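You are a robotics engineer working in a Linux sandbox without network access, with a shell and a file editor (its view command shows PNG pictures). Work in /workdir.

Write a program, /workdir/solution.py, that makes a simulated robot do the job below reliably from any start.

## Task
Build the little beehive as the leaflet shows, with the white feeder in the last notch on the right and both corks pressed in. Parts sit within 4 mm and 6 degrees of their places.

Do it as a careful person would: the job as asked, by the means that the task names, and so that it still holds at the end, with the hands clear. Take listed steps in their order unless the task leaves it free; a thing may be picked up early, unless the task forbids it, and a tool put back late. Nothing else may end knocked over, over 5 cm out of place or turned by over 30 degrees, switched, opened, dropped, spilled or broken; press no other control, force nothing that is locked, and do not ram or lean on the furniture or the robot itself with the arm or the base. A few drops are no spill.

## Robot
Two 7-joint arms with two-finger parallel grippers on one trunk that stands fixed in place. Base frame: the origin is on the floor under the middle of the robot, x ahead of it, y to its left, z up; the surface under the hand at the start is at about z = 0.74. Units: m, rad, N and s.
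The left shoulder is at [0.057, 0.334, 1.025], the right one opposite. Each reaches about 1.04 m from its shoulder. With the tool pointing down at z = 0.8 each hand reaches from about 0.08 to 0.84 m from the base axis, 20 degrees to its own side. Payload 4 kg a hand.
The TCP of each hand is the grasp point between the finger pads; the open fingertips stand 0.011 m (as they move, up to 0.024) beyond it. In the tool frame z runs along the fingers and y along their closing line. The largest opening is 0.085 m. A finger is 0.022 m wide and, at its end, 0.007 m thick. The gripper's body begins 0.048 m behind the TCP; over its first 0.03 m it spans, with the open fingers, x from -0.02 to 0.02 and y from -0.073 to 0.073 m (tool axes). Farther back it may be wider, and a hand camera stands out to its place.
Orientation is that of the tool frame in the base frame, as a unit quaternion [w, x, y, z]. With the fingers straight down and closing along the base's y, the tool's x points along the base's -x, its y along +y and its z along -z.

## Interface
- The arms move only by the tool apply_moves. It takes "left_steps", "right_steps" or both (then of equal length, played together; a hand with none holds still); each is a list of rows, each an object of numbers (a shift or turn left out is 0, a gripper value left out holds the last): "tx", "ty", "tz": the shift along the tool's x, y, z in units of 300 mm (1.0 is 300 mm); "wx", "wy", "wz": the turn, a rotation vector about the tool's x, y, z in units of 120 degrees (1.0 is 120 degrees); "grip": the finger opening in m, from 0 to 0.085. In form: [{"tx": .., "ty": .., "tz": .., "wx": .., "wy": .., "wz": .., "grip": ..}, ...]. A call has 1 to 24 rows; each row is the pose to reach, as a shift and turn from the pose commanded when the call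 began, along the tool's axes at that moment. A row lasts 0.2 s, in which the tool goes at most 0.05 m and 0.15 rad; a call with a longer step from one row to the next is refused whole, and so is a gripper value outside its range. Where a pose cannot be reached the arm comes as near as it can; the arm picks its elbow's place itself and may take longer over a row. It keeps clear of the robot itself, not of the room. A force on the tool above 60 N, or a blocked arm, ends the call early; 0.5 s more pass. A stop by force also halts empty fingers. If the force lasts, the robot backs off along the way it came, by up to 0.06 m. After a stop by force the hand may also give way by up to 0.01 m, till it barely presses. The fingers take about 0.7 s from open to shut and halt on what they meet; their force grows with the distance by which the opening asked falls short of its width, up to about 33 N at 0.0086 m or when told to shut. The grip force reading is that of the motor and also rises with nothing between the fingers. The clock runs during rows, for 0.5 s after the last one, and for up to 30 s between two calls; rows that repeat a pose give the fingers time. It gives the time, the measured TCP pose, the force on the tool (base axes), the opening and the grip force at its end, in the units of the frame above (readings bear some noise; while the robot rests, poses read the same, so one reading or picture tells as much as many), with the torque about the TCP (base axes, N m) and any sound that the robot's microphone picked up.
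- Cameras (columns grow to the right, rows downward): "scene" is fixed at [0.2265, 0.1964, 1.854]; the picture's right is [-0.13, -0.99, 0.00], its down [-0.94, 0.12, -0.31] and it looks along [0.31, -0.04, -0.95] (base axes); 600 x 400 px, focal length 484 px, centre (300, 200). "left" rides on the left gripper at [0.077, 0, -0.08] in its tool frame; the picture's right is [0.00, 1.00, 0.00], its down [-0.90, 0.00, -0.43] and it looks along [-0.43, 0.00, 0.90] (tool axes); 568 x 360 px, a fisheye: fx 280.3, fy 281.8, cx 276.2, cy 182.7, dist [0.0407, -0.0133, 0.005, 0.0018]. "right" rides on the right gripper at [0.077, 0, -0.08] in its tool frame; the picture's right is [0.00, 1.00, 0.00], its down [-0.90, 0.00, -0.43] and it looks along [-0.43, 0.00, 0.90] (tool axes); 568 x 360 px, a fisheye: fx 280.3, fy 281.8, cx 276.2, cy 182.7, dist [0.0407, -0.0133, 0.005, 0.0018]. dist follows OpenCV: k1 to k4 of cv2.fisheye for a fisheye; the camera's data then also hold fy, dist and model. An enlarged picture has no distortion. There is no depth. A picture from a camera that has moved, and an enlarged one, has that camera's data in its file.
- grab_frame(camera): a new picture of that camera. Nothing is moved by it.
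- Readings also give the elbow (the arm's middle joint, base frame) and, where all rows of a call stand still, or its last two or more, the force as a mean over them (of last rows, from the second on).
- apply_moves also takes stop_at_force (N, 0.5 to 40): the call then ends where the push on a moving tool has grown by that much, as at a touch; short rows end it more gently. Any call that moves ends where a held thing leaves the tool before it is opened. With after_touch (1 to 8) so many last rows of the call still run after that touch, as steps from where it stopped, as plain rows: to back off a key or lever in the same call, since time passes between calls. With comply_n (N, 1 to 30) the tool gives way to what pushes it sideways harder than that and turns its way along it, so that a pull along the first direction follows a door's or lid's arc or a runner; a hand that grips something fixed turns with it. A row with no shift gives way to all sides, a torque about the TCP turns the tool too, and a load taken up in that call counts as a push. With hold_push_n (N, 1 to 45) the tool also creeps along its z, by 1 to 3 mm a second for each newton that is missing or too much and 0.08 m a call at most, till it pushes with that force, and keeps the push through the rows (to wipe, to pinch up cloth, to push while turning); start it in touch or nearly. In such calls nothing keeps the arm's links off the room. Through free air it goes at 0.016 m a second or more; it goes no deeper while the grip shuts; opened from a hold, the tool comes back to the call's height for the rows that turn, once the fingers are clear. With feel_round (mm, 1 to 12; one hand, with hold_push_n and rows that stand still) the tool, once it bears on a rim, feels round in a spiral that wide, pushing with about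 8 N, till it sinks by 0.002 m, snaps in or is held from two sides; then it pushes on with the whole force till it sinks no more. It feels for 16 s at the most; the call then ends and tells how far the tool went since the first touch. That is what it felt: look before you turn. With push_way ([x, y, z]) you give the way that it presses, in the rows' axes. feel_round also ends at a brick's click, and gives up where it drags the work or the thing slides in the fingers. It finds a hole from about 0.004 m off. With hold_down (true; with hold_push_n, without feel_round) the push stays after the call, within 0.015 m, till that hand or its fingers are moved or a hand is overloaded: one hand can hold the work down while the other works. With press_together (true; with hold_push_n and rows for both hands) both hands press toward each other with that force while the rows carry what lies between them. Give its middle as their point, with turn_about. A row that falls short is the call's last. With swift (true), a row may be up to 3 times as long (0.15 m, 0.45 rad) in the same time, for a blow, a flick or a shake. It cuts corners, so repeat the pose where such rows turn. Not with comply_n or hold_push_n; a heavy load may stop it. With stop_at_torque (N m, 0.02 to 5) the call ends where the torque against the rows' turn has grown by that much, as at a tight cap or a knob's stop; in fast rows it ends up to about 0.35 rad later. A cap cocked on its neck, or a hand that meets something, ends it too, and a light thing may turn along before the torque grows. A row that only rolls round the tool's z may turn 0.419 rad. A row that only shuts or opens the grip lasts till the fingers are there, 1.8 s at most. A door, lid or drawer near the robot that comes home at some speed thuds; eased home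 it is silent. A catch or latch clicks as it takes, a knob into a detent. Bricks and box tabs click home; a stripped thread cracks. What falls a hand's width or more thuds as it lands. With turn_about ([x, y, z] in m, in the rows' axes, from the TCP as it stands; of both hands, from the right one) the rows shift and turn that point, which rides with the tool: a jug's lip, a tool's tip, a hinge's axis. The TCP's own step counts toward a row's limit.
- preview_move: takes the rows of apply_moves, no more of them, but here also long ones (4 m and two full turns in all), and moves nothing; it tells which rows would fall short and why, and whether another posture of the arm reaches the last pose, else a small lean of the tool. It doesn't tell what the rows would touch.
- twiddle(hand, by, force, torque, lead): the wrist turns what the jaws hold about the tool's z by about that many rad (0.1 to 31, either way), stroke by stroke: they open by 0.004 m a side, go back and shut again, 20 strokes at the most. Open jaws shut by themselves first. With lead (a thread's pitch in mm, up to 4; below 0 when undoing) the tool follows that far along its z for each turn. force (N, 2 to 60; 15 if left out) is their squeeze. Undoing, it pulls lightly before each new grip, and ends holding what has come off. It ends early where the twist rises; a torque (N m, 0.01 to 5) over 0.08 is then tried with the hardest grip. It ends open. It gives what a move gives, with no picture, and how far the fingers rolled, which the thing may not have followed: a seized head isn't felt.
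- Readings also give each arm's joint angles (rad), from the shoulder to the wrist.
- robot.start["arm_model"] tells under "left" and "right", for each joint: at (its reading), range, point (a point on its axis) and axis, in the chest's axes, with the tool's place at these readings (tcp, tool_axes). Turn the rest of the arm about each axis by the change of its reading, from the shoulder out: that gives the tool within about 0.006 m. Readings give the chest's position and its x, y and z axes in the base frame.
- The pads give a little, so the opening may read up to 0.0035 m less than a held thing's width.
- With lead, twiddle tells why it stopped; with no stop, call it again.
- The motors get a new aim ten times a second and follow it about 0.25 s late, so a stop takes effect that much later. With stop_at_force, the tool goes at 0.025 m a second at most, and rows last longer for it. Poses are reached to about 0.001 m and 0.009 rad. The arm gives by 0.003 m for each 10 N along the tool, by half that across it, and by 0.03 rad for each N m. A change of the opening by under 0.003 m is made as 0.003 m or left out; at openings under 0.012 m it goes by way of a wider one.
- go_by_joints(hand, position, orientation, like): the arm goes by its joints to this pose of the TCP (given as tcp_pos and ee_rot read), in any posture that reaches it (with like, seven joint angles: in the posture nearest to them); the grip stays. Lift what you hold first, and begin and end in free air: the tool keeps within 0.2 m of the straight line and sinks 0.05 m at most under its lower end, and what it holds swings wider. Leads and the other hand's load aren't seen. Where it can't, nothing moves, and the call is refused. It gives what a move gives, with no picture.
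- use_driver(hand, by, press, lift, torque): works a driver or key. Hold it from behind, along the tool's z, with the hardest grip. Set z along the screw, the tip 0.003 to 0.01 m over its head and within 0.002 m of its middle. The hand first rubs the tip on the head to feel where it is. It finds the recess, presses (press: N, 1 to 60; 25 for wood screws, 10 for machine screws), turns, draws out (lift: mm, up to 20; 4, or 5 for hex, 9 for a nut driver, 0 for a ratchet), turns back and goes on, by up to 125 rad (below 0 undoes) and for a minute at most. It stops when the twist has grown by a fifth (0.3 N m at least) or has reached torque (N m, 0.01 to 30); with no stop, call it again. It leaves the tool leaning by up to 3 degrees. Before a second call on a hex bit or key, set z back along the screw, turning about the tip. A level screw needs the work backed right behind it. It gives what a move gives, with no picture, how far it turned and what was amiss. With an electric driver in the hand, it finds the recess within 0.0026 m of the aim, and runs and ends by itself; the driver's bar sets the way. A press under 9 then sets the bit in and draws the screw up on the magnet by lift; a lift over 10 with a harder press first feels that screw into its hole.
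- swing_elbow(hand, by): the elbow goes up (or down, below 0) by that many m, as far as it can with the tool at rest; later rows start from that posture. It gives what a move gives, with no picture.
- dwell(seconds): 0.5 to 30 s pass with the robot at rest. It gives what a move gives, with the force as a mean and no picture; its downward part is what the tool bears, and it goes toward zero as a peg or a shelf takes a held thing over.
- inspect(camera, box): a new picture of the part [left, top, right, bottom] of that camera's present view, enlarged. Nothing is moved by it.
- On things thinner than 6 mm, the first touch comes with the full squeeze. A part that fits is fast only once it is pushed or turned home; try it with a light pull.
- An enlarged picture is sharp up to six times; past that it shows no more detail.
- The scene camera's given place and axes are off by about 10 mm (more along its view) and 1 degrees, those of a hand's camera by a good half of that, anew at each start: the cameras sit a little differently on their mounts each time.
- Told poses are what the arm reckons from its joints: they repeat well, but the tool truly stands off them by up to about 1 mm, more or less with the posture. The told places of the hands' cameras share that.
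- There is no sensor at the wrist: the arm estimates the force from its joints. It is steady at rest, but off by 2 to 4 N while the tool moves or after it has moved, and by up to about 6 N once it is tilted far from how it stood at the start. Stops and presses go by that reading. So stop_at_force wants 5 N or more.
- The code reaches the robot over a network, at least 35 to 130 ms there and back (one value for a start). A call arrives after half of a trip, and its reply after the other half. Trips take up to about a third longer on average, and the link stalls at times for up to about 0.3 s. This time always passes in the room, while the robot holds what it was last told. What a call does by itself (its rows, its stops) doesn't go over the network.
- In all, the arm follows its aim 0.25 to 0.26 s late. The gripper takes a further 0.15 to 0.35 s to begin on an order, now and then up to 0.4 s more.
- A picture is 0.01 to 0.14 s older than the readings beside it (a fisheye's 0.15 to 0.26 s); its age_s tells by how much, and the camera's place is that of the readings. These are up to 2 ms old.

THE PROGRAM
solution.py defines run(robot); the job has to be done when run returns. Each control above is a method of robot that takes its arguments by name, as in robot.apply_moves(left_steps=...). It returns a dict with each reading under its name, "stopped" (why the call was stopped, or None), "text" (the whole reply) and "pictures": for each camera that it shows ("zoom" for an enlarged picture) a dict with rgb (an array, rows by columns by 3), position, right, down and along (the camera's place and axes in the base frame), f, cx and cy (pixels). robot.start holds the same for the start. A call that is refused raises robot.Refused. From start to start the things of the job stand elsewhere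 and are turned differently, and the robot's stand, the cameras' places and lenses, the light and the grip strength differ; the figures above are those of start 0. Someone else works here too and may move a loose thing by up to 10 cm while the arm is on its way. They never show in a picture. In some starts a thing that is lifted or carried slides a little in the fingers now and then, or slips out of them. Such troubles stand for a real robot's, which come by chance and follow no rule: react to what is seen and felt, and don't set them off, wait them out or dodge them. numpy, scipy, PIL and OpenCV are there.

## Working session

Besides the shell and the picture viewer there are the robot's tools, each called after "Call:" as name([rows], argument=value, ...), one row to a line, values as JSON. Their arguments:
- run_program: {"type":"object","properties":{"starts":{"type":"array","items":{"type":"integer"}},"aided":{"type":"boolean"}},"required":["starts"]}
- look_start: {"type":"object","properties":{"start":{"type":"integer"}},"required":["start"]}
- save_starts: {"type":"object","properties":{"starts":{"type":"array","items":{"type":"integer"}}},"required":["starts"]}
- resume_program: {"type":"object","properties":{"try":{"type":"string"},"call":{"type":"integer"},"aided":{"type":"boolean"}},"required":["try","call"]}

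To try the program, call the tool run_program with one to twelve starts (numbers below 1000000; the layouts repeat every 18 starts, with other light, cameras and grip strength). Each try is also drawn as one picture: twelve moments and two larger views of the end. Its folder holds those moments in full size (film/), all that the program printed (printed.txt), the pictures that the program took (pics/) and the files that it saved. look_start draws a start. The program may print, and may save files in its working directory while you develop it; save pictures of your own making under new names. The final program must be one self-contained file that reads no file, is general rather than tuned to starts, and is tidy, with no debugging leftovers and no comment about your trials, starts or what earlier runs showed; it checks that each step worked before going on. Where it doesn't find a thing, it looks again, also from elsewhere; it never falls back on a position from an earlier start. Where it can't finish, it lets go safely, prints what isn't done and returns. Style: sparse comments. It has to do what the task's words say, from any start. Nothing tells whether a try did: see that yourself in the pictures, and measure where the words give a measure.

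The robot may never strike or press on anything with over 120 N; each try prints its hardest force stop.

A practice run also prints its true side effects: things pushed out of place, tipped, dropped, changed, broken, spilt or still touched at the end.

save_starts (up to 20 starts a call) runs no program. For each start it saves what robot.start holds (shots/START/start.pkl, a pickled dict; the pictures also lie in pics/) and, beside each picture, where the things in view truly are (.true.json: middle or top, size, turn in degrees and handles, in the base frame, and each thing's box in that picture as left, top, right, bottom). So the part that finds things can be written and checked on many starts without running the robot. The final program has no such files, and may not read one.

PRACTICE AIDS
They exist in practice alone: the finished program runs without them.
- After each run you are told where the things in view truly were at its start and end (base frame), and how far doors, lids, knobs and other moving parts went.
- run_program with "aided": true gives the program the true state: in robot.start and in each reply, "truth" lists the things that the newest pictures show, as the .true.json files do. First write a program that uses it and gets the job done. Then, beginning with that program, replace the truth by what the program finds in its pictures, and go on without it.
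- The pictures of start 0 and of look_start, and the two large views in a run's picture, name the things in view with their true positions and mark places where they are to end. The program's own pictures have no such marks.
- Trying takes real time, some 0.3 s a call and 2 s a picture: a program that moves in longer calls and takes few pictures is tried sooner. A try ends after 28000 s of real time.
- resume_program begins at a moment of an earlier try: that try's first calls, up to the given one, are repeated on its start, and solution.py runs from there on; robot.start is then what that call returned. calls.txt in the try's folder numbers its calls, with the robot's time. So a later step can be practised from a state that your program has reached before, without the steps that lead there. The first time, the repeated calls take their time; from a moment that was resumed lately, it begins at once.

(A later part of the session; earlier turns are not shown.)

View /workdir/v/leaf.png

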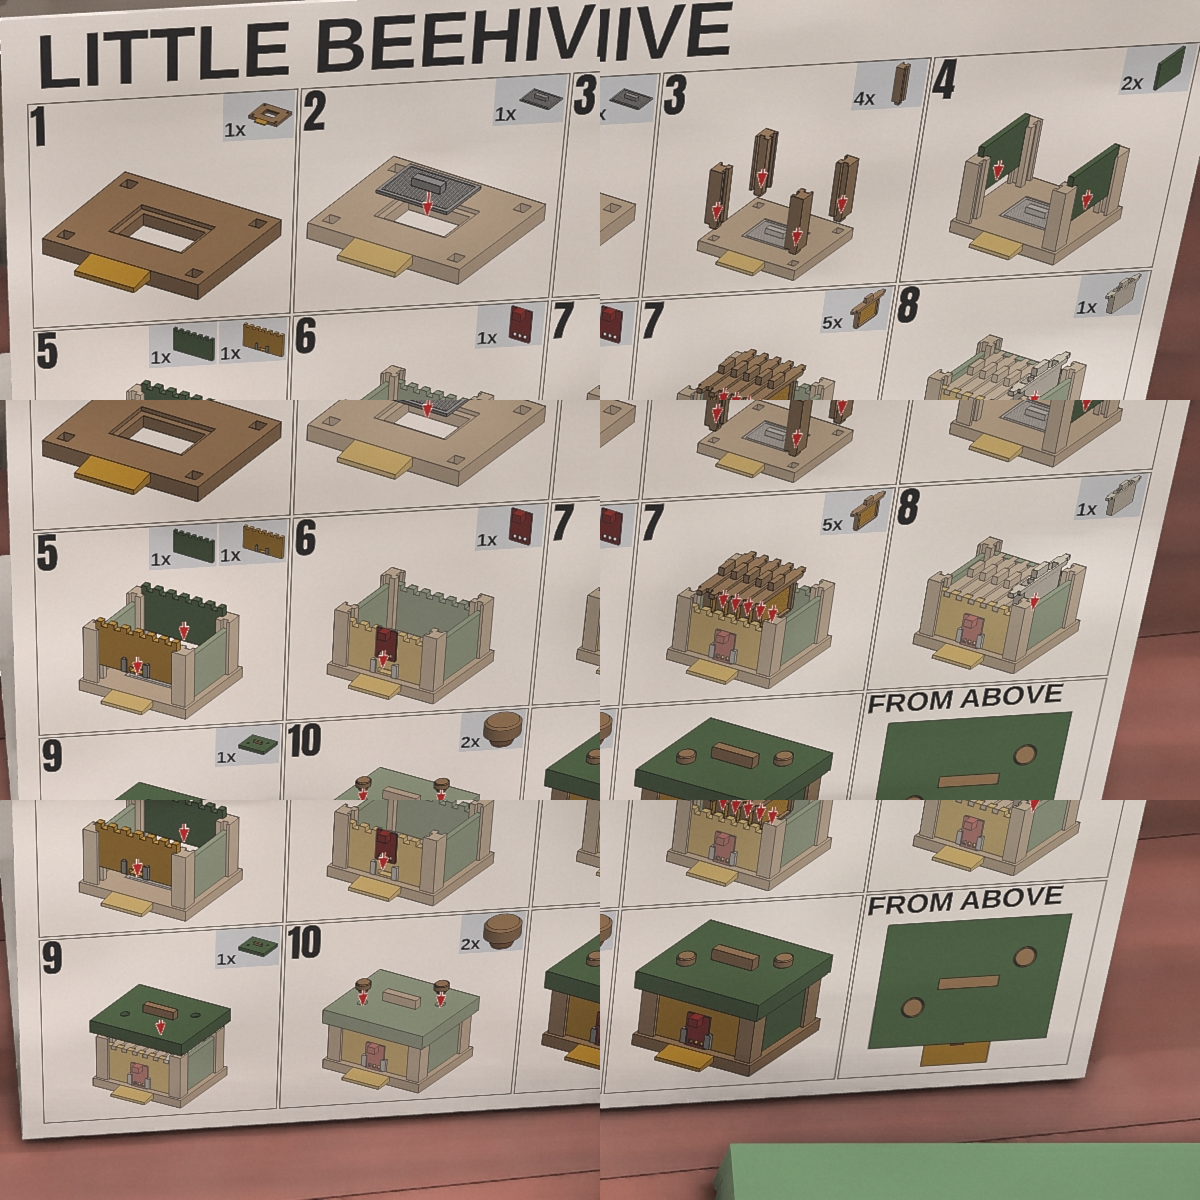

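View /workdir/runs/003_start0/film.png

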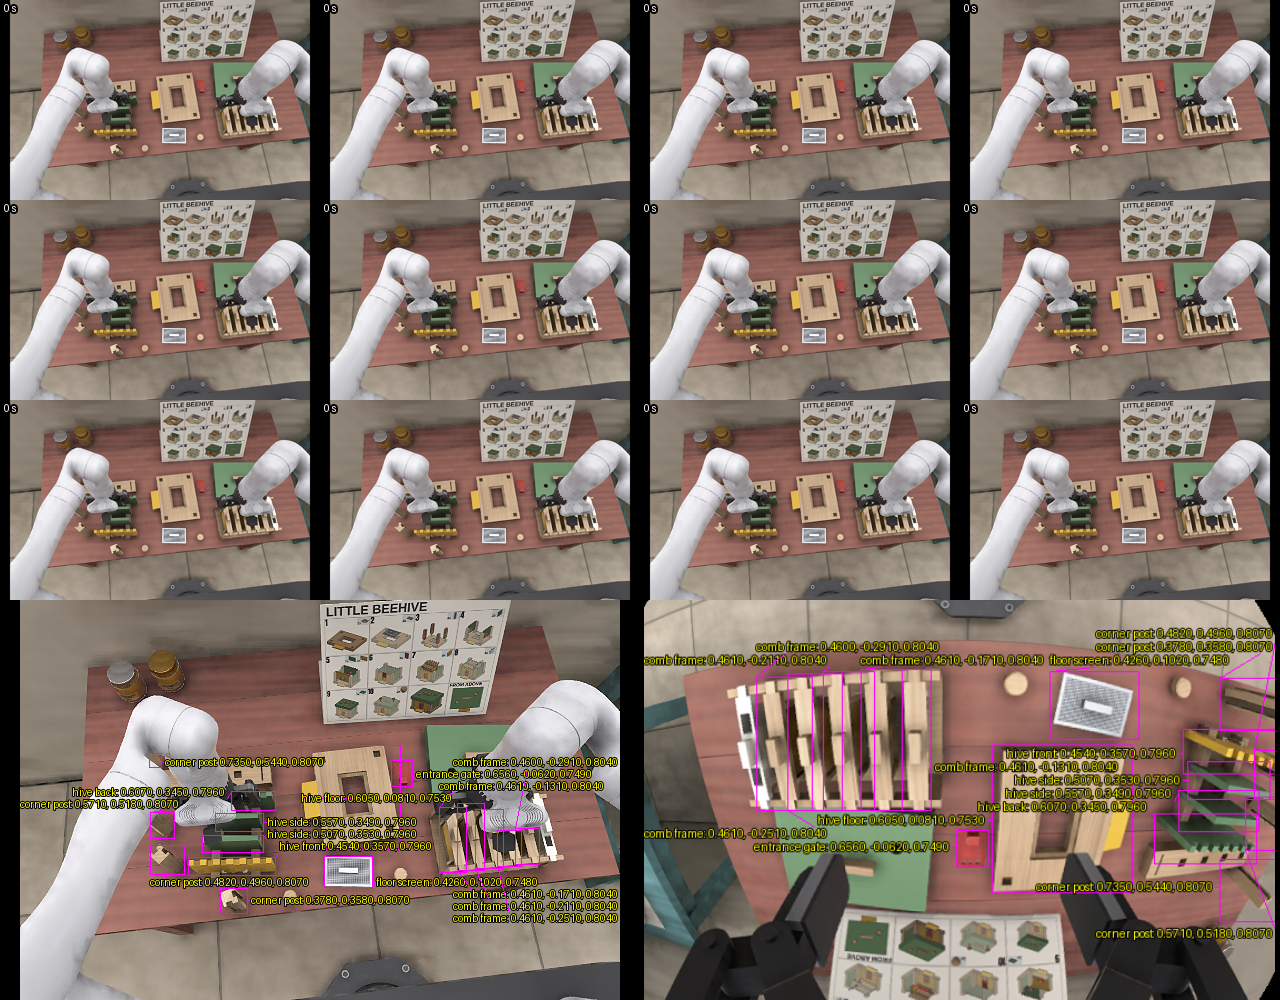

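View /workdir/v/scene1.png

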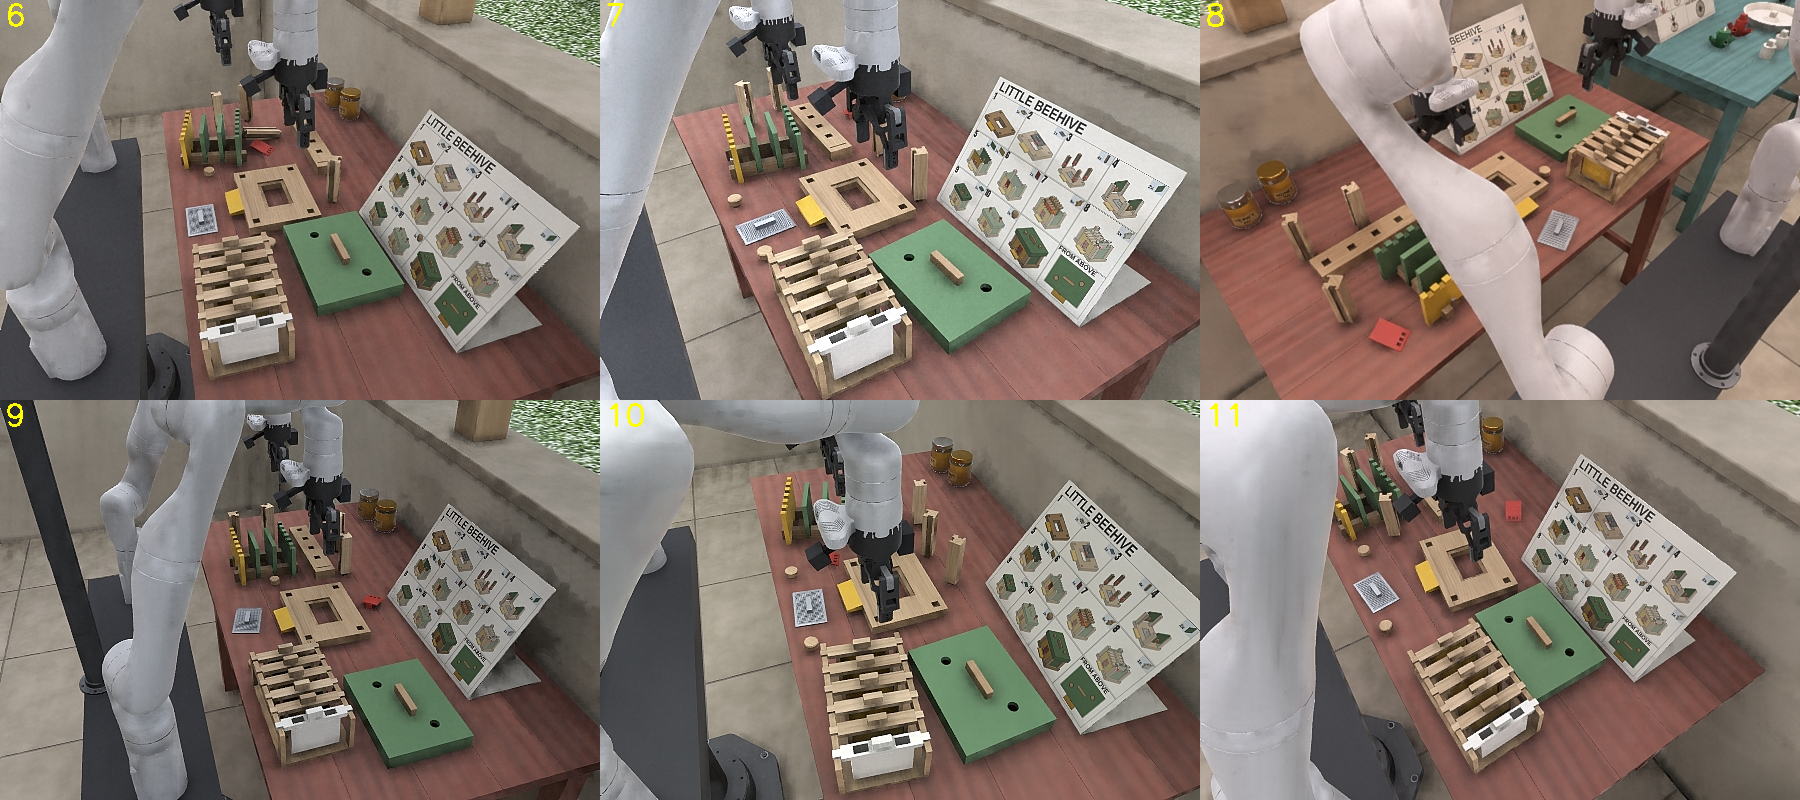

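View /workdir/v/scene2.png

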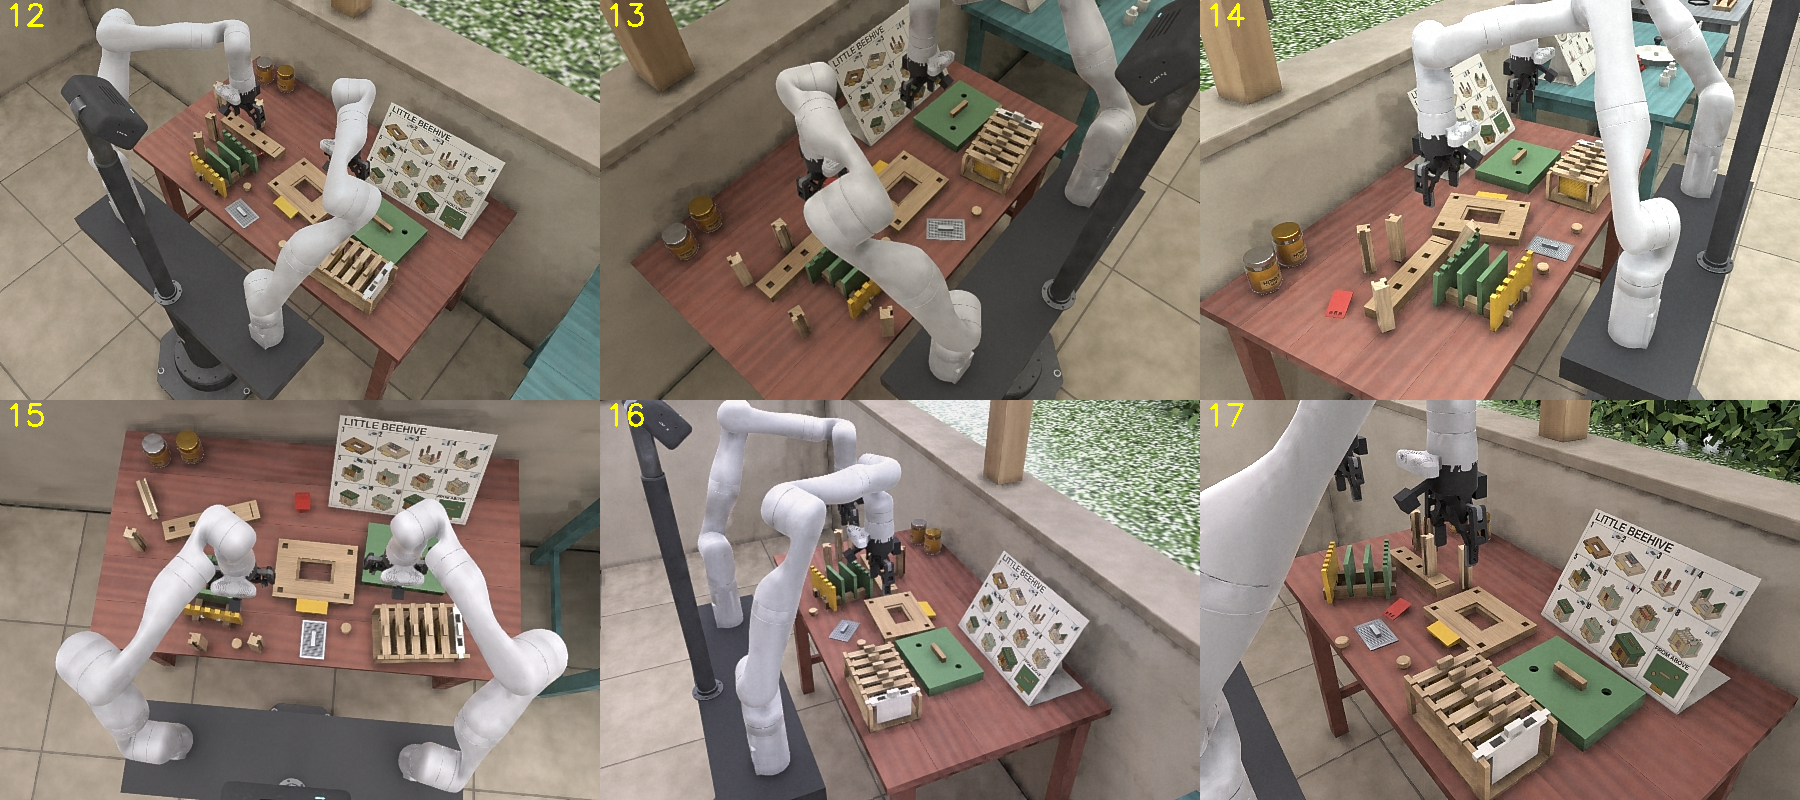

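```bash
cd /workdir; cat > solution.py <<'E'
import numpy as np, time, pickle
from scipy.spatial.transform import Rotation as Rot
def Rq(q): return Rot.from_quat([q[1],q[2],q[3],q[0]]).as_matrix()
def rz(a): return Rot.from_rotvec([0,0,a]).as_matrix()
def ry(a): return Rot.from_rotvec([0,a,0]).as_matrix()
DOWN=np.diag([-1.,1,-1])
class B:
    def __init__(s,robot):
        s.r=robot; s.st=robot.start; s.log=[]
    def pose(s,h): return np.array(s.st[h+'_tcp_pos']),Rq(s.st[h+'_ee_rot'])
    def go(s,h,p,R,grip=None,**k):
        p0,R0=s.pose(h); d=R0.T@(np.array(p)-p0); w=Rot.from_matrix(R0.T@R).as_rotvec()
        n=int(max(np.linalg.norm(d)/0.045,np.linalg.norm(w)/0.14))+1
        rows=[]
        for i in range(1,n+1):
            r=dict(zip(['tx','ty','tz','wx','wy','wz'],map(float,np.r_[d/0.3,w/np.radians(120)]*i/n)))
            if grip is not None: r['grip']=grip
            rows.append(r)
        t=time.time()
        s.st=s.r.apply_moves(**{h+'_steps':rows},**k)
        p1,R1=s.pose(h)
        print('go',n,round(time.time()-t,2),s.st['clock'],np.round((p1-p)*1000,2),np.round(Rot.from_matrix(R1@R.T).as_rotvec(),4),s.st['stopped'],s.st[h+'_joint angles'],s.st[h+'_contact_force'],type(s.st['pictures']),list(s.st['pictures'].keys()))
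    def snap(s,h,box=None,tag=''):
        t=time.time()
        r=s.r.inspect(camera=h,box=box) if box else s.r.grab_frame(camera=h)
        p=dict(r['pictures']['zoom' if box else h])
        print('pic',tag,round(time.time()-t,2),{k:(v if k!='rgb' else v.shape) for k,v in p.items()},list(r.keys()))
        s.log.append(dict(tag=tag,h=h,pic=p,pose=s.pose(h) if h!='scene' else None,truth=r.get('truth')))
def run(robot):
    b=B(robot)
    print(type(robot),dir(robot))
    print(robot.start['left_tcp_pos'],robot.start['left_ee_rot'])
    R=DOWN@ry(0.445)
    b.go('right',[0.6,-0.25,1.0],R)
    print(b.st['text'])
    print({k:v for k,v in b.st.items() if k not in('pictures','text','truth')})
    b.snap('right',None,'a')
    print(b.log[-1]['truth'])
    b.snap('right',[0,0,568,360],'b')
    b.snap('right',[134,90,418,270],'c')
    b.snap('right',[0,0,284,180],'d')
    b.snap('right',[184,180,384,360],'e')
    print(b.log[-1]['truth'])
    b.go('left',[0.6,0.45,1.0],R)
    b.snap('left',None,'a')
    b.snap('left',[134,90,418,270],'c')
    b.go('left',[0.6,0.45,1.0],R)
    b.go('left',[0.6,0.45,1.0],R)
    b.go('left',[0.6,0.45,1.0],rz(1.5)@R)
    b.go('left',[0.6,0.45,1.0],rz(3)@R)
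    print(robot.preview_move(left_steps=[dict(wz=-1),dict(wz=-2)]))
    pickle.dump(b.log,open('log.pkl','wb'))
E
```

```text
(no output)
```

Call:
run_program(starts=[0], aided=true)

```text
start 0: the program ran to its end; ended at 12 s after 14 calls; force stops 0; side effects: none; picture: runs/004_start0/film.png
truly, at the start (base frame, m): hive floor middle [0.605, 0.081, 0.753], turned -179.0 degrees; floor screen middle [0.426, 0.102, 0.748], turned -97.0 degrees; corner post middle [0.571, 0.518, 0.807], turned -38.0 degrees; corner post middle [0.378, 0.358, 0.807], turned -165.0 degrees; corner post middle [0.735, 0.544, 0.807], turned 83.0 degrees; corner post middle [0.482, 0.496, 0.807], turned -48.0 degrees; hive front middle [0.454, 0.357, 0.796], turned -95.0 degrees; hive back middle [0.607, 0.345, 0.796], turned -95.0 degrees; hive side middle [0.507, 0.353, 0.796], turned -95.0 degrees; hive side middle [0.557, 0.349, 0.796], turned -95.0 degrees; entrance gate middle [0.656, -0.062, 0.749], turned 88.0 degrees; comb frame middle [0.461, -0.131, 0.804], turned -90.0 degrees; comb frame middle [0.461, -0.171, 0.804], turned -90.0 degrees; comb frame middle [0.461, -0.211, 0.804], turned -90.0 degrees; comb frame middle [0.461, -0.251, 0.804], turned -90.0 degrees; comb frame middle [0.46, -0.291, 0.804], turned -90.0 degrees
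truly, at the end (base frame, m): hive floor middle [0.605, 0.081, 0.753], turned -179.0 degrees; floor screen middle [0.426, 0.102, 0.748], turned -97.0 degrees; corner post middle [0.571, 0.518, 0.807], turned -38.0 degrees; corner post middle [0.378, 0.358, 0.807], turned -165.0 degrees; corner post middle [0.735, 0.544, 0.807], turned 83.0 degrees; corner post middle [0.482, 0.496, 0.807], turned -48.0 degrees; hive front middle [0.454, 0.357, 0.796], turned -95.0 degrees; hive back middle [0.607, 0.345, 0.796], turned -95.0 degrees; hive side middle [0.507, 0.353, 0.796], turned -95.0 degrees; hive side middle [0.557, 0.349, 0.796], turned -95.0 degrees; entrance gate middle [0.656, -0.062, 0.749], turned 88.0 degrees; comb frame middle [0.461, -0.131, 0.804], turned -90.0 degrees; comb frame middle [0.461, -0.171, 0.804], turned -90.0 degrees; comb frame middle [0.461, -0.211, 0.804], turned -90.0 degrees; comb frame middle [0.461, -0.251, 0.804], turned -90.0 degrees; comb frame middle [0.46, -0.291, 0.804], turned -90.0 degrees
[ 0.0031 -0.0063 -0.0013] None [-0.511, 0.374, -0.246, 1.665, -0.15, 0.707, 0.539] [-0.2, 0.7, 0.0] <class 'dict'> []
{'stopped': None, 'text': 'every row is in reach', 'every row is in reach': '', 'truth': [{'name': 'hive floor', 'centre': [0.605, 0.081, 0.753], 'size': [0.236, 0.214, 0.026], 'yaw': -179.0, 'tilt': 0, 'foot_top_z': [0.74, 0.766]}, {'name': 'floor screen', 'centre': [0.426, 0.102, 0.748], 'size': [0.11, 0.07, 0.017], 'yaw': -97.0, 'tilt': 0, 'foot_top_z': [0.74, 0.757]}, {'name': 'corner post', 'centre': [0.571, 0.518, 0.807], 'size': [0.03, 0.03, 0.134], 'yaw': -38.0, 'tilt': 0, 'foot_top_z': [0.74, 0.874]}, {'name': 'corner post', 'centre': [0.378, 0.358, 0.807], 'size': [0.03, 0.03, 0.134], 'yaw': -165.0, 'tilt': 0, 'foot_top_z':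 [0.74, 0.874]}, {'name': 'corner post', 'centre': [0.735, 0.544, 0.807], 'size': [0.03, 0.03, 0.134], 'yaw': 83.0, 'tilt': 0, 'foot_top_z': [0.74, 0.874]}, {'name': 'corner post', 'centre': [0.482, 0.496, 0.807], 'size': [0.03, 0.03, 0.134], 'yaw': -48.0, 'tilt': 0, 'foot_top_z': [0.74, 0.874]}, {'name': 'hive front', 'centre': [0.454, 0.357, 0.796], 'size': [0.177, 0.018, 0.1], 'yaw': -95.0, 'tilt': 0, 'foot_top_z': [0.746, 0.846]}, {'name': 'hive back', 'centre': [0.607, 0.345, 0.796], 'size': [0.177, 0.012, 0.1], 'yaw': -95.0, 'tilt': 0, 'foot_top_z': [0.746, 0.846]}, {'name': 'hive side', 'centre': [0.507, 0.353, 0.796], 'size': [0.119, 0.012, 0.1], 'yaw': -95.0, 'tilt': 0, 'foot_top_z': [0.746, 0.846]}, {'name': 'hive side', 'centre': [0.557, 0.349, 0.796], 'size': [0.119, 0.012, 0.1], 'yaw': -95.0, 'tilt': 0, 'foot_top_z': [0.746, 0.846]}, {'name': 'entrance gate', 'centre': [0.656, -0.062, 0.749], 'size': [0.045, 0.018, 0.068], 'yaw': 88.0, 'tilt': 90, 'foot_top_z': [0.74, 0.757]}, {'name': 'comb frame', 'centre': [0.461, -0.131, 0.804], 'size': [0.022, 0.154, 0.097], 'yaw': -90.0, 'tilt': 0, 'foot_top_z': [0.756, 0.853]}, {'name': 'comb frame', 'centre': [0.461, -0.171, 0.804], 'size': [0.022, 0.154, 0.097], 'yaw': -90.0, 'tilt': 0, 'foot_top_z': [0.756, 0.853]}, {'name': 'comb frame', 'centre': [0.461, -0.211, 0.804], 'size': [0.022, 0.154, 0.097], 'yaw': -90.0, 'tilt': 0, 'foot_top_z': [0.756, 0.853]}, {'name': 'comb frame', 'centre': [0.461, -0.251, 0.804], 'size': [0.022, 0.154, 0.097], 'yaw': -90.0, 'tilt': 0, 'foot_top_z': [0.756, 0.853]}, {'name': 'comb frame', 'centre': [0.46, -0.291, 0.804], 'size': [0.022, 0.154, 0.097], 'yaw': -90.0, 'tilt': 0, 'foot_top_z': [0.756, 0.853]}], 'pictures': {}}
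```

Call:
save_starts(starts=[18,19,36,37,24,32])

```text
shots/18: start.pkl, pics/000_scene.true.json, pics/000_right.true.json, pics/000_left.true.json
shots/19: start.pkl, pics/000_scene.true.json, pics/000_right.true.json, pics/000_left.true.json
shots/36: start.pkl, pics/000_scene.true.json, pics/000_right.true.json, pics/000_left.true.json
shots/37: start.pkl, pics/000_scene.true.json, pics/000_right.true.json, pics/000_left.true.json
shots/24: start.pkl, pics/000_scene.true.json, pics/000_right.true.json, pics/000_left.true.json
shots/32: start.pkl, pics/000_scene.true.json, pics/000_right.true.json, pics/000_left.true.json
```

```bash
cd /workdir; ls runs; cat runs/004*/printed.txt; ls runs/004*/ runs/004*/pics; for s in 0 18 36 1 19 37 6 24 14 32; do python3 -c "
import json,pickle
T=json.load(open('shots/$s/pics/000_scene.true.json'))['things']
d=pickle.load(open('shots/$s/start.pkl','rb'))
print($s,[(t['name'],t['centre'],t['yaw'],t['tilt']) for t in T if t['name'] in ('hive floor','corner post','entrance gate')],d['left_tcp_pos'],d['pictures']['scene']['position'],[d['pictures']['left'][k] for k in ('f','cx','cy','dist')])"; done
```

```text
002_start1
003_start0
004_start0
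<class '__main__.Robot'> ['Refused', '__class__', '__delattr__', '__dict__', '__dir__', '__doc__', '__eq__', '__firstlineno__', '__format__', '__ge__', '__getattr__', '__getattribute__', '__getstate__', '__gt__', '__hash__', '__init__', '__init_subclass__', '__le__', '__lt__', '__module__', '__ne__', '__new__', '__reduce__', '__reduce_ex__', '__repr__', '__setattr__', '__sizeof__', '__static_attributes__', '__str__', '__subclasshook__', '__weakref__', '_answer', '_n', 'start']
[0.5271, 0.3409, 1.0022] [0.001, -0.002, 1.0, -0.002]
go 6 1.24 2.4 [-10.4  11.1   3.8] [ 0.002  -0.0341 -0.0004] None [0.106, 0.972, -0.122, 0.524, 0.023, 2.053, 2.951] [1.7, -0.7, -0.9] <class 'dict'> []
clock: 2.4
left_tcp_pos: [0.527, 0.3412, 1.0022]
left_ee_rot: [0.001, -0.002, 1.0, -0.002]
left_contact_force: [-0.7, -0.6, 0.0]
left_ft_torque: [0.16, 0.0, 0.08]
left_opening: 0.0852
left_grip_force: 0.2
left_joint angles: [-0.66, 0.66, -1.129, 1.454, 0.593, 1.398, 2.653]
left_elbow: [0.2541, 0.492, 1.361]
right_tcp_pos: [0.5896, -0.2389, 1.0038]
right_ee_rot: [-0.204, 0.0, 0.979, 0.001]
right_contact_force: [1.7, -0.7, -0.9]
right_ft_torque: [-0.1, 0.19, -0.17]
right_opening: 0.0852
right_grip_force: 0.1
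right_joint angles: [0.106, 0.972, -0.122, 0.524, 0.023, 2.053, 2.951]
right_elbow: [0.406, -0.2989, 1.262]
right hand out of reach, approached as far as the arm can: row 6 (row 6: joint 6 at its end (1 is at the shoulder); short by 0.016 m and 0.035 rad)
right joints allow a turn about the tool's z of: [6.109, -0.175]
chest position: [0.0, -0.0001, 1.0248]
chest axes: [[1.0, 0.0, 0.0], [0.0, 1.0, 0.0], [0.0, 0.0, 1.0]]
{'stopped': None, 'clock': 2.4, 'left_tcp_pos': [0.527, 0.3412, 1.0022], 'left_ee_rot': [0.001, -0.002, 1.0, -0.002], 'left_contact_force': [-0.7, -0.6, 0.0], 'left_ft_torque': [0.16, 0.0, 0.08], 'left_opening': 0.0852, 'left_grip_force': 0.2, 'left_joint angles': [-0.66, 0.66, -1.129, 1.454, 0.593, 1.398, 2.653], 'left_elbow': [0.2541, 0.492, 1.361], 'right_tcp_pos': [0.5896, -0.2389, 1.0038], 'right_ee_rot': [-0.204, 0.0, 0.979, 0.001], 'right_contact_force': [1.7, -0.7, -0.9], 'right_ft_torque': [-0.1, 0.19, -0.17], 'right_opening': 0.0852, 'right_grip_force': 0.1, 'right_joint angles': [0.106, 0.972, -0.122, 0.524, 0.023, 2.053, 2.951], 'right_elbow': [0.406, -0.2989, 1.262], 'right hand out of reach, approached as far as the arm can': 'row 6 (row 6: joint 6 at its end (1 is at the shoulder); short by 0.016 m and 0.035 rad)', "right joints allow a turn about the tool's z of": [6.109, -0.175], 'chest position': [0.0, -0.0001, 1.0248], 'chest axes': [[1.0, 0.0, 0.0], [0.0, 1.0, 0.0], [0.0, 0.0, 1.0]]}
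pic a 1.4 {'position': array([ 0.5518, -0.2392,  1.1074]), 'right': array([2.5e-03, 1.0e+00, 6.0e-04]), 'down': array([ 0.9995, -0.0026,  0.0321]), 'along': array([ 3.210e-02,  5.000e-04, -9.995e-01]), 'f': 280.3, 'cx': 276.2, 'cy': 182.7, 'fy': 281.8, 'dist': array([ 0.0407, -0.0133,  0.005 ,  0.0018]), 'model': 'fisheye', 'age_s': 0.215, 'rgb': (360, 568, 3)} ['stopped', 'text', 'taken', 'truth', 'pictures']
[{'name': 'hive floor', 'centre': [0.605, 0.081, 0.753], 'size': [0.236, 0.214, 0.026], 'yaw': -179.0, 'tilt': 0, 'foot_top_z': [0.74, 0.766]}, {'name': 'floor screen', 'centre': [0.426, 0.102, 0.748], 'size': [0.11, 0.07, 0.017], 'yaw': -97.0, 'tilt': 0, 'foot_top_z': [0.74, 0.757]}, {'name': 'corner post', 'centre': [0.571, 0.518, 0.807], 'size': [0.03, 0.03, 0.134], 'yaw': -38.0, 'tilt': 0, 'foot_top_z': [0.74, 0.874]}, {'name': 'corner post', 'centre': [0.378, 0.358, 0.807], 'size': [0.03, 0.03, 0.134], 'yaw': -165.0, 'tilt': 0, 'foot_top_z': [0.74, 0.874]}, {'name': 'corner post', 'centre': [0.735, 0.544, 0.807], 'size': [0.03, 0.03, 0.134], 'yaw': 83.0, 'tilt': 0, 'foot_top_z': [0.74, 0.874]}, {'name': 'corner post', 'centre': [0.482, 0.496, 0.807], 'size': [0.03, 0.03, 0.134], 'yaw': -48.0, 'tilt': 0, 'foot_top_z': [0.74, 0.874]}, {'name': 'hive front', 'centre': [0.454, 0.357, 0.796], 'size': [0.177, 0.018, 0.1], 'yaw': -95.0, 'tilt': 0, 'foot_top_z': [0.746, 0.846]}, {'name': 'hive back', 'centre': [0.607, 0.345, 0.796], 'size': [0.177, 0.012, 0.1], 'yaw': -95.0, 'tilt': 0, 'foot_top_z': [0.746, 0.846]}, {'name': 'hive side', 'centre': [0.507, 0.353, 0.796], 'size': [0.119, 0.012, 0.1], 'yaw': -95.0, 'tilt': 0, 'foot_top_z': [0.746, 0.846]}, {'name': 'hive side', 'centre': [0.557, 0.349, 0.796], 'size': [0.119, 0.012, 0.1], 'yaw': -95.0, 'tilt': 0, 'foot_top_z':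 [0.746, 0.846]}, {'name': 'entrance gate', 'centre': [0.656, -0.062, 0.749], 'size': [0.045, 0.018, 0.068], 'yaw': 88.0, 'tilt': 90, 'foot_top_z': [0.74, 0.757]}, {'name': 'comb frame', 'centre': [0.461, -0.131, 0.804], 'size': [0.022, 0.154, 0.097], 'yaw': -90.0, 'tilt': 0, 'foot_top_z': [0.756, 0.853]}, {'name': 'comb frame', 'centre': [0.461, -0.171, 0.804], 'size': [0.022, 0.154, 0.097], 'yaw': -90.0, 'tilt': 0, 'foot_top_z': [0.756, 0.853]}, {'name': 'comb frame', 'centre': [0.461, -0.211, 0.804], 'size': [0.022, 0.154, 0.097], 'yaw': -90.0, 'tilt': 0, 'foot_top_z': [0.756, 0.853]}, {'name': 'comb frame', 'centre': [0.461, -0.251, 0.804], 'size': [0.022, 0.154, 0.097], 'yaw': -90.0, 'tilt': 0, 'foot_top_z': [0.756, 0.853]}, {'name': 'comb frame', 'centre': [0.46, -0.291, 0.804], 'size': [0.022, 0.154, 0.097], 'yaw': -90.0, 'tilt': 0, 'foot_top_z': [0.756, 0.853]}]
pic b 1.16 {'position': array([ 0.5517, -0.2392,  1.1074]), 'right': array([2.5e-03, 1.0e+00, 5.0e-04]), 'down': array([ 0.9995, -0.0026,  0.0322]), 'along': array([ 3.220e-02,  4.000e-04, -9.995e-01]), 'f': 132.5, 'cx': 283.8, 'cy': 283.8, 'age_s': 0.218, 'rgb': (568, 568, 3)} ['stopped', 'text', '0.47 times; it has an f, cx and cy of its own', 'truth', 'pictures']
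pic c 0.99 {'position': array([ 0.5517, -0.2391,  1.1074]), 'right': array([2.5e-03, 1.0e+00, 5.0e-04]), 'down': array([ 0.9995, -0.0026,  0.0322]), 'along': array([ 3.220e-02,  4.000e-04, -9.995e-01]), 'f': 498.9, 'cx': 284.3, 'cy': 289.5, 'age_s': 0.221, 'rgb': (568, 568, 3)} ['stopped', 'text', '1.78 times; it has an f, cx and cy of its own', 'truth', 'pictures']
pic d 1.09 {'position': array([ 0.5517, -0.2391,  1.1074]), 'right': array([2.5e-03, 1.0e+00, 4.0e-04]), 'down': array([ 0.9995, -0.0026,  0.0323]), 'along': array([ 3.230e-02,  3.000e-04, -9.995e-01]), 'f': 261.0, 'cx': 559.4, 'cy': 559.4, 'age_s': 0.201, 'rgb': (568, 568, 3)} ['stopped', 'text', '0.93 times; it has an f, cx and cy of its own', 'truth', 'pictures']
pic e 0.87 {'position': array([ 0.5517, -0.2391,  1.1074]), 'right': array([2.5e-03, 1.0e+00, 4.0e-04]), 'down': array([ 0.9995, -0.0026,  0.0324]), 'along': array([ 3.240e-02,  3.000e-04, -9.995e-01]), 'f': 668.1, 'cx': 259.6, 'cy': 35.0, 'age_s': 0.228, 'rgb': (568, 568, 3)} ['stopped', 'text', '2.38 times; it has an f, cx and cy of its own', 'truth', 'pictures']
[{'name': 'hive floor', 'centre': [0.605, 0.081, 0.753], 'size': [0.236, 0.214, 0.026], 'yaw': -179.0, 'tilt': 0, 'foot_top_z': [0.74, 0.766]}, {'name': 'floor screen', 'centre': [0.426, 0.102, 0.748], 'size': [0.11, 0.07, 0.017], 'yaw': -97.0, 'tilt': 0, 'foot_top_z': [0.74, 0.757]}, {'name': 'corner post', 'centre': [0.571, 0.518, 0.807], 'size': [0.03, 0.03, 0.134], 'yaw': -38.0, 'tilt': 0, 'foot_top_z': [0.74, 0.874]}, {'name': 'corner post', 'centre': [0.378, 0.358, 0.807], 'size': [0.03, 0.03, 0.134], 'yaw': -165.0, 'tilt': 0, 'foot_top_z': [0.74, 0.874]}, {'name': 'corner post', 'centre': [0.735, 0.544, 0.807], 'size': [0.03, 0.03, 0.134], 'yaw': 83.0, 'tilt': 0, 'foot_top_z': [0.74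, 0.874]}, {'name': 'corner post', 'centre': [0.482, 0.496, 0.807], 'size': [0.03, 0.03, 0.134], 'yaw': -48.0, 'tilt': 0, 'foot_top_z': [0.74, 0.874]}, {'name': 'hive front', 'centre': [0.454, 0.357, 0.796], 'size': [0.177, 0.018, 0.1], 'yaw': -95.0, 'tilt': 0, 'foot_top_z': [0.746, 0.846]}, {'name': 'hive back', 'centre': [0.607, 0.345, 0.796], 'size': [0.177, 0.012, 0.1], 'yaw': -95.0, 'tilt': 0, 'foot_top_z': [0.746, 0.846]}, {'name': 'hive side', 'centre': [0.507, 0.353, 0.796], 'size': [0.119, 0.012, 0.1], 'yaw': -95.0, 'tilt': 0, 'foot_top_z': [0.746, 0.846]}, {'name': 'hive side', 'centre': [0.557, 0.349, 0.796], 'size': [0.119, 0.012, 0.1], 'yaw': -95.0, 'tilt': 0, 'foot_top_z': [0.746, 0.846]}, {'name': 'entrance gate', 'centre': [0.656, -0.062, 0.749], 'size': [0.045, 0.018, 0.068], 'yaw': 88.0, 'tilt': 90, 'foot_top_z': [0.74, 0.757]}, {'name': 'comb frame', 'centre': [0.461, -0.131, 0.804], 'size': [0.022, 0.154, 0.097], 'yaw': -90.0, 'tilt': 0, 'foot_top_z': [0.756, 0.853]}, {'name': 'comb frame', 'centre': [0.461, -0.171, 0.804], 'size': [0.022, 0.154, 0.097], 'yaw': -90.0, 'tilt': 0, 'foot_top_z': [0.756, 0.853]}, {'name': 'comb frame', 'centre': [0.461, -0.211, 0.804], 'size': [0.022, 0.154, 0.097], 'yaw': -90.0, 'tilt': 0, 'foot_top_z': [0.756, 0.853]}, {'name': 'comb frame', 'centre': [0.461, -0.251, 0.804], 'size': [0.022, 0.154, 0.097], 'yaw': -90.0, 'tilt': 0, 'foot_top_z': [0.756, 0.853]}, {'name': 'comb frame', 'centre': [0.46, -0.291, 0.804], 'size': [0.022, 0.154, 0.097], 'yaw': -90.0, 'tilt': 0, 'foot_top_z': [0.756, 0.853]}]
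go 4 0.83 4.3 [-12.1 -16.7  -0.8] [-0.0006 -0.0749  0.0063] None [-0.361, 1.012, -0.82, 0.609, 0.641, 2.044, 3.053] [-1.1, -2.5, 0.5] <class 'dict'> []
pic a 1.11 {'position': array([0.545 , 0.4324, 1.1027]), 'right': array([-0.0048,  1.    , -0.0015]), 'down': array([0.9973, 0.0049, 0.0733]), 'along': array([ 0.0733, -0.0012, -0.9974]), 'f': 280.3, 'cx': 276.2, 'cy': 182.7, 'fy': 281.8, 'dist': array([ 0.0407, -0.0133,  0.005 ,  0.0018]), 'model': 'fisheye', 'age_s': 0.187, 'rgb': (360, 568, 3)} ['stopped', 'text', 'taken', 'truth', 'pictures']
pic c 0.93 {'position': array([0.545 , 0.4323, 1.1031]), 'right': array([-0.0049,  1.    , -0.0011]), 'down': array([0.9973, 0.005 , 0.0738]), 'along': array([ 7.380e-02, -8.000e-04, -9.973e-01]), 'f': 498.9, 'cx': 284.3, 'cy': 289.5, 'age_s': 0.19, 'rgb': (568, 568, 3)} ['stopped', 'text', '1.78 times; it has an f, cx and cy of its own', 'truth', 'pictures']
go 1 0.38 5.3 [-12.  -16.8  -0.8] [-0.0006 -0.0749  0.0063] None [-0.361, 1.012, -0.82, 0.611, 0.641, 2.042, 3.053] [-1.1, -1.6, 1.3] <class 'dict'> []
go 1 0.64 6.0 [-11.8 -15.5  -1.6] [ 0.0009 -0.0667  0.0039] None [-0.354, 1.021, -0.815, 0.593, 0.646, 2.056, 3.061] [-0.5, -0.7, 1.7] <class 'dict'> []
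go 11 1.24 8.8 [-0.7  0.1  1.1] [0.0011 0.0002 0.0011] None [-0.674, 0.845, -0.62, 0.93, 0.023, 1.597, 1.843] [-1.5, -0.1, 0.5] <class 'dict'> []
go 11 1.18 11.6 [-0.1  0.9  0.4] [ 0.0031 -0.0063 -0.0013] None [-0.511, 0.374, -0.246, 1.665, -0.15, 0.707, 0.539] [-0.2, 0.7, 0.0] <class 'dict'> []
{'stopped': None, 'text': 'every row is in reach', 'every row is in reach': '', 'truth': [{'name': 'hive floor', 'centre': [0.605, 0.081, 0.753], 'size': [0.236, 0.214, 0.026], 'yaw': -179.0, 'tilt': 0, 'foot_top_z': [0.74, 0.766]}, {'name': 'floor screen', 'centre': [0.426, 0.102, 0.748], 'size': [0.11, 0.07, 0.017], 'yaw': -97.0, 'tilt': 0, 'foot_top_z': [0.74, 0.757]}, {'name': 'corner post', 'centre': [0.571, 0.518, 0.807], 'size': [0.03, 0.03, 0.134], 'yaw': -38.0, 'tilt': 0, 'foot_top_z': [0.74, 0.874]}, {'name': 'corner post', 'centre': [0.378, 0.358, 0.807], 'size': [0.03, 0.03, 0.134], 'yaw': -165.0, 'tilt': 0, 'foot_top_z': [0.74, 0.874]}, {'name': 'corner post', 'centre': [0.735, 0.544, 0.807], 'size': [0.03, 0.03, 0.134], 'yaw': 83.0, 'tilt': 0, 'foot_top_z': [0.74, 0.874]}, {'name': 'corner post', 'centre': [0.482, 0.496, 0.807], 'size': [0.03, 0.03, 0.134], 'yaw': -48.0, 'tilt': 0, 'foot_top_z': [0.74, 0.874]}, {'name': 'hive front', 'centre': [0.454, 0.357, 0.796], 'size': [0.177, 0.018, 0.1], 'yaw': -95.0, 'tilt': 0, 'foot_top_z': [0.746, 0.846]}, {'name': 'hive back', 'centre': [0.607, 0.345, 0.796], 'size': [0.177, 0.012, 0.1], 'yaw': -95.0, 'tilt': 0, 'foot_top_z': [0.746, 0.846]}, {'name': 'hive side', 'centre': [0.507, 0.353, 0.796], 'size': [0.119, 0.012, 0.1], 'yaw': -95.0, 'tilt': 0, 'foot_top_z': [0.746, 0.846]}, {'name': 'hive side', 'centre': [0.557, 0.349, 0.796], 'size': [0.119, 0.012, 0.1], 'yaw': -95.0, 'tilt': 0, 'foot_top_z': [0.746, 0.846]}, {'name':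 'entrance gate', 'centre': [0.656, -0.062, 0.749], 'size': [0.045, 0.018, 0.068], 'yaw': 88.0, 'tilt': 90, 'foot_top_z': [0.74, 0.757]}, {'name': 'comb frame', 'centre': [0.461, -0.131, 0.804], 'size': [0.022, 0.154, 0.097], 'yaw': -90.0, 'tilt': 0, 'foot_top_z': [0.756, 0.853]}, {'name': 'comb frame', 'centre': [0.461, -0.171, 0.804], 'size': [0.022, 0.154, 0.097], 'yaw': -90.0, 'tilt': 0, 'foot_top_z': [0.756, 0.853]}, {'name': 'comb frame', 'centre': [0.461, -0.211, 0.804], 'size': [0.022, 0.154, 0.097], 'yaw': -90.0, 'tilt': 0, 'foot_top_z': [0.756, 0.853]}, {'name': 'comb frame', 'centre': [0.461, -0.251, 0.804], 'size': [0.022, 0.154, 0.097], 'yaw': -90.0, 'tilt': 0, 'foot_top_z': [0.756, 0.853]}, {'name': 'comb frame', 'centre': [0.46, -0.291, 0.804], 'size': [0.022, 0.154, 0.097], 'yaw': -90.0, 'tilt': 0, 'foot_top_z': [0.756, 0.853]}], 'pictures': {}}
runs/004_start0/:
calls.txt
film
film.png
log.pkl
pics
printed.txt
solution.py

runs/004_start0/pics:
000_left.json
000_left.png
000_right.json
000_right.png
000_scene.json
000_scene.png
002_right.json
002_right.png
003_zoom.json
003_zoom.png
004_zoom.json
004_zoom.png
005_zoom.json
005_zoom.png
006_zoom.json
006_zoom.png
008_left.json
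008_left.png
009_zoom.json
009_zoom.png
0 [('hive floor', [0.605, 0.081, 0.753], -179.0, 0), ('corner post', [0.571, 0.518, 0.807], -38.0, 0), ('corner post', [0.378, 0.358, 0.807], -165.0, 0), ('corner post', [0.735, 0.544, 0.807], 83.0, 0), ('corner post', [0.482, 0.496, 0.807], -48.0, 0), ('entrance gate', [0.656, -0.062, 0.749], 88.0, 90)] [0.5271, 0.3409, 1.0022] [0.2265 0.1964 1.854 ] [280.3, 276.2, 182.7, array([ 0.0407, -0.0133,  0.005 ,  0.0018])]
18 [('hive floor', [0.605, 0.081, 0.753], -179.0, 0), ('corner post', [0.571, 0.518, 0.807], -38.0, 0), ('corner post', [0.378, 0.358, 0.807], -165.0, 0), ('corner post', [0.735, 0.544, 0.807], 83.0, 0), ('corner post', [0.482, 0.496, 0.807], -48.0, 0), ('entrance gate', [0.656, -0.062, 0.749], 88.0, 90)] [0.5142, 0.3586, 1.0001] [0.142  0.8347 1.9595] [280.3, 276.2, 182.7, array([ 0.0407, -0.0133,  0.005 ,  0.0018])]
36 [('hive floor', [0.605, 0.081, 0.753], -179.0, 0), ('corner post', [0.571, 0.518, 0.807], -38.0, 0), ('corner post', [0.378, 0.358, 0.807], -165.0, 0), ('corner post', [0.735, 0.544, 0.807], 83.0, 0), ('corner post', [0.482, 0.496, 0.807], -48.0, 0), ('entrance gate', [0.656, -0.062, 0.749], 88.0, 90)] [0.4773, 0.26, 1.002] [ 0.3214 -0.668   1.5095] [280.3, 276.2, 182.7, array([ 0.0407, -0.0133,  0.005 ,  0.0018])]
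1 [('hive floor', [0.552, 0.1, 0.753], -90.0, 0), ('corner post', [0.584, 0.543, 0.807], -177.0, 0), ('corner post', [0.469, 0.27, 0.807], -31.0, 0), ('corner post', [0.556, 0.477, 0.755], -74.0, 90), ('corner post', [0.439, 0.601, 0.755], 91.0, 90), ('entrance gate', [0.727, 0.162, 0.743], 175.0, 74)] [0.4875, 0.3947, 1.0148] [ 0.0434 -0.6058  1.9987] [280.3, 276.2, 182.7, array([ 0.0407, -0.0133,  0.005 ,  0.0018])]
19 [('hive floor', [0.552, 0.1, 0.753], -90.0, 0), ('corner post', [0.584, 0.543, 0.807], -177.0, 0), ('corner post', [0.469, 0.27, 0.807], -31.0, 0), ('corner post', [0.555, 0.477, 0.755], -74.0, 90), ('corner post', [0.439, 0.601, 0.755], 91.0, 90), ('entrance gate', [0.727, 0.162, 0.743], 175.0, 74)] [0.4213, 0.3447, 1.0821] [0.0207 0.8685 2.0228] [280.3, 276.2, 182.7, array([ 0.0407, -0.0133,  0.005 ,  0.0018])]
37 [('hive floor', [0.552, 0.1, 0.753], -90.0, 0), ('corner post', [0.584, 0.543, 0.807], -177.0, 0), ('corner post', [0.469, 0.27, 0.807], -31.0, 0), ('corner post', [0.556, 0.477, 0.755], -74.0, 90), ('corner post', [0.439, 0.601, 0.755], 91.0, 90), ('entrance gate', [0.727, 0.162, 0.743], 175.0, 74)] [0.5208, 0.3497, 1.0665] [ 0.2371 -0.599   1.5924] [280.3, 276.2, 182.7, array([ 0.0407, -0.0133,  0.005 ,  0.0018])]
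6 [('hive floor', [0.493, 0.01, 0.753], -91.0, 0), ('corner post', [0.552, 0.319, 0.77], -75.0, 73), ('corner post', [0.431, 0.423, 0.807], 91.0, 0), ('corner post', [0.53, 0.466, 0.807], -49.0, 0), ('corner post', [0.652, -0.04, 0.807], -120.0, 0), ('entrance gate', [0.536, 0.269, 0.743], -133.0, 74)] [0.4338, 0.1531, 1.0883] [ 0.3216 -0.8513  1.4486] [280.3, 276.2, 182.7, array([ 0.0407, -0.0133,  0.005 ,  0.0018])]
24 [('hive floor', [0.493, 0.01, 0.753], -91.0, 0), ('corner post', [0.552, 0.319, 0.77], -75.0, 73), ('corner post', [0.431, 0.423, 0.807], 91.0, 0), ('corner post', [0.53, 0.466, 0.807], -49.0, 0), ('corner post', [0.652, -0.04, 0.807], -120.0, 0), ('entrance gate', [0.536, 0.269, 0.743], -133.0, 74)] [0.511, 0.187, 1.0038] [ 0.2816 -0.6775  1.6573] [280.3, 276.2, 182.7, array([ 0.0407, -0.0133,  0.005 ,  0.0018])]
14 [('hive floor', [0.547, 0.111, 0.753], 16.0, 0), ('corner post', [0.52, 0.577, 0.807], -124.0, 0), ('corner post', [0.495, 0.303, 0.803], 177.0, 26), ('corner post', [0.676, 0.445, 0.807], 134.0, 0), ('corner post', [0.642, 0.377, 0.807], -79.0, 0), ('entrance gate', [0.659, 0.571, 0.743], 20.0, 74)] [0.4787, 0.402, 1.0114] [-0.0954  1.1899  1.635 ] [280.3, 276.2, 182.7, array([ 0.0407, -0.0133,  0.005 ,  0.0018])]
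32 [('hive floor', [0.547, 0.11, 0.753], 16.0, 0), ('corner post', [0.52, 0.577, 0.807], -124.0, 0), ('corner post', [0.495, 0.303, 0.803], 177.0, 26), ('corner post', [0.676, 0.445, 0.807], 134.0, 0), ('corner post', [0.642, 0.377, 0.807], -79.0, 0), ('entrance gate', [0.66, 0.57, 0.743], 20.0, 74)] [0.4457, 0.3119, 1.0702] [ 0.3559 -0.6712  1.585 ] [280.3, 276.2, 182.7, array([ 0.0407, -0.0133,  0.005 ,  0.0018])]
```

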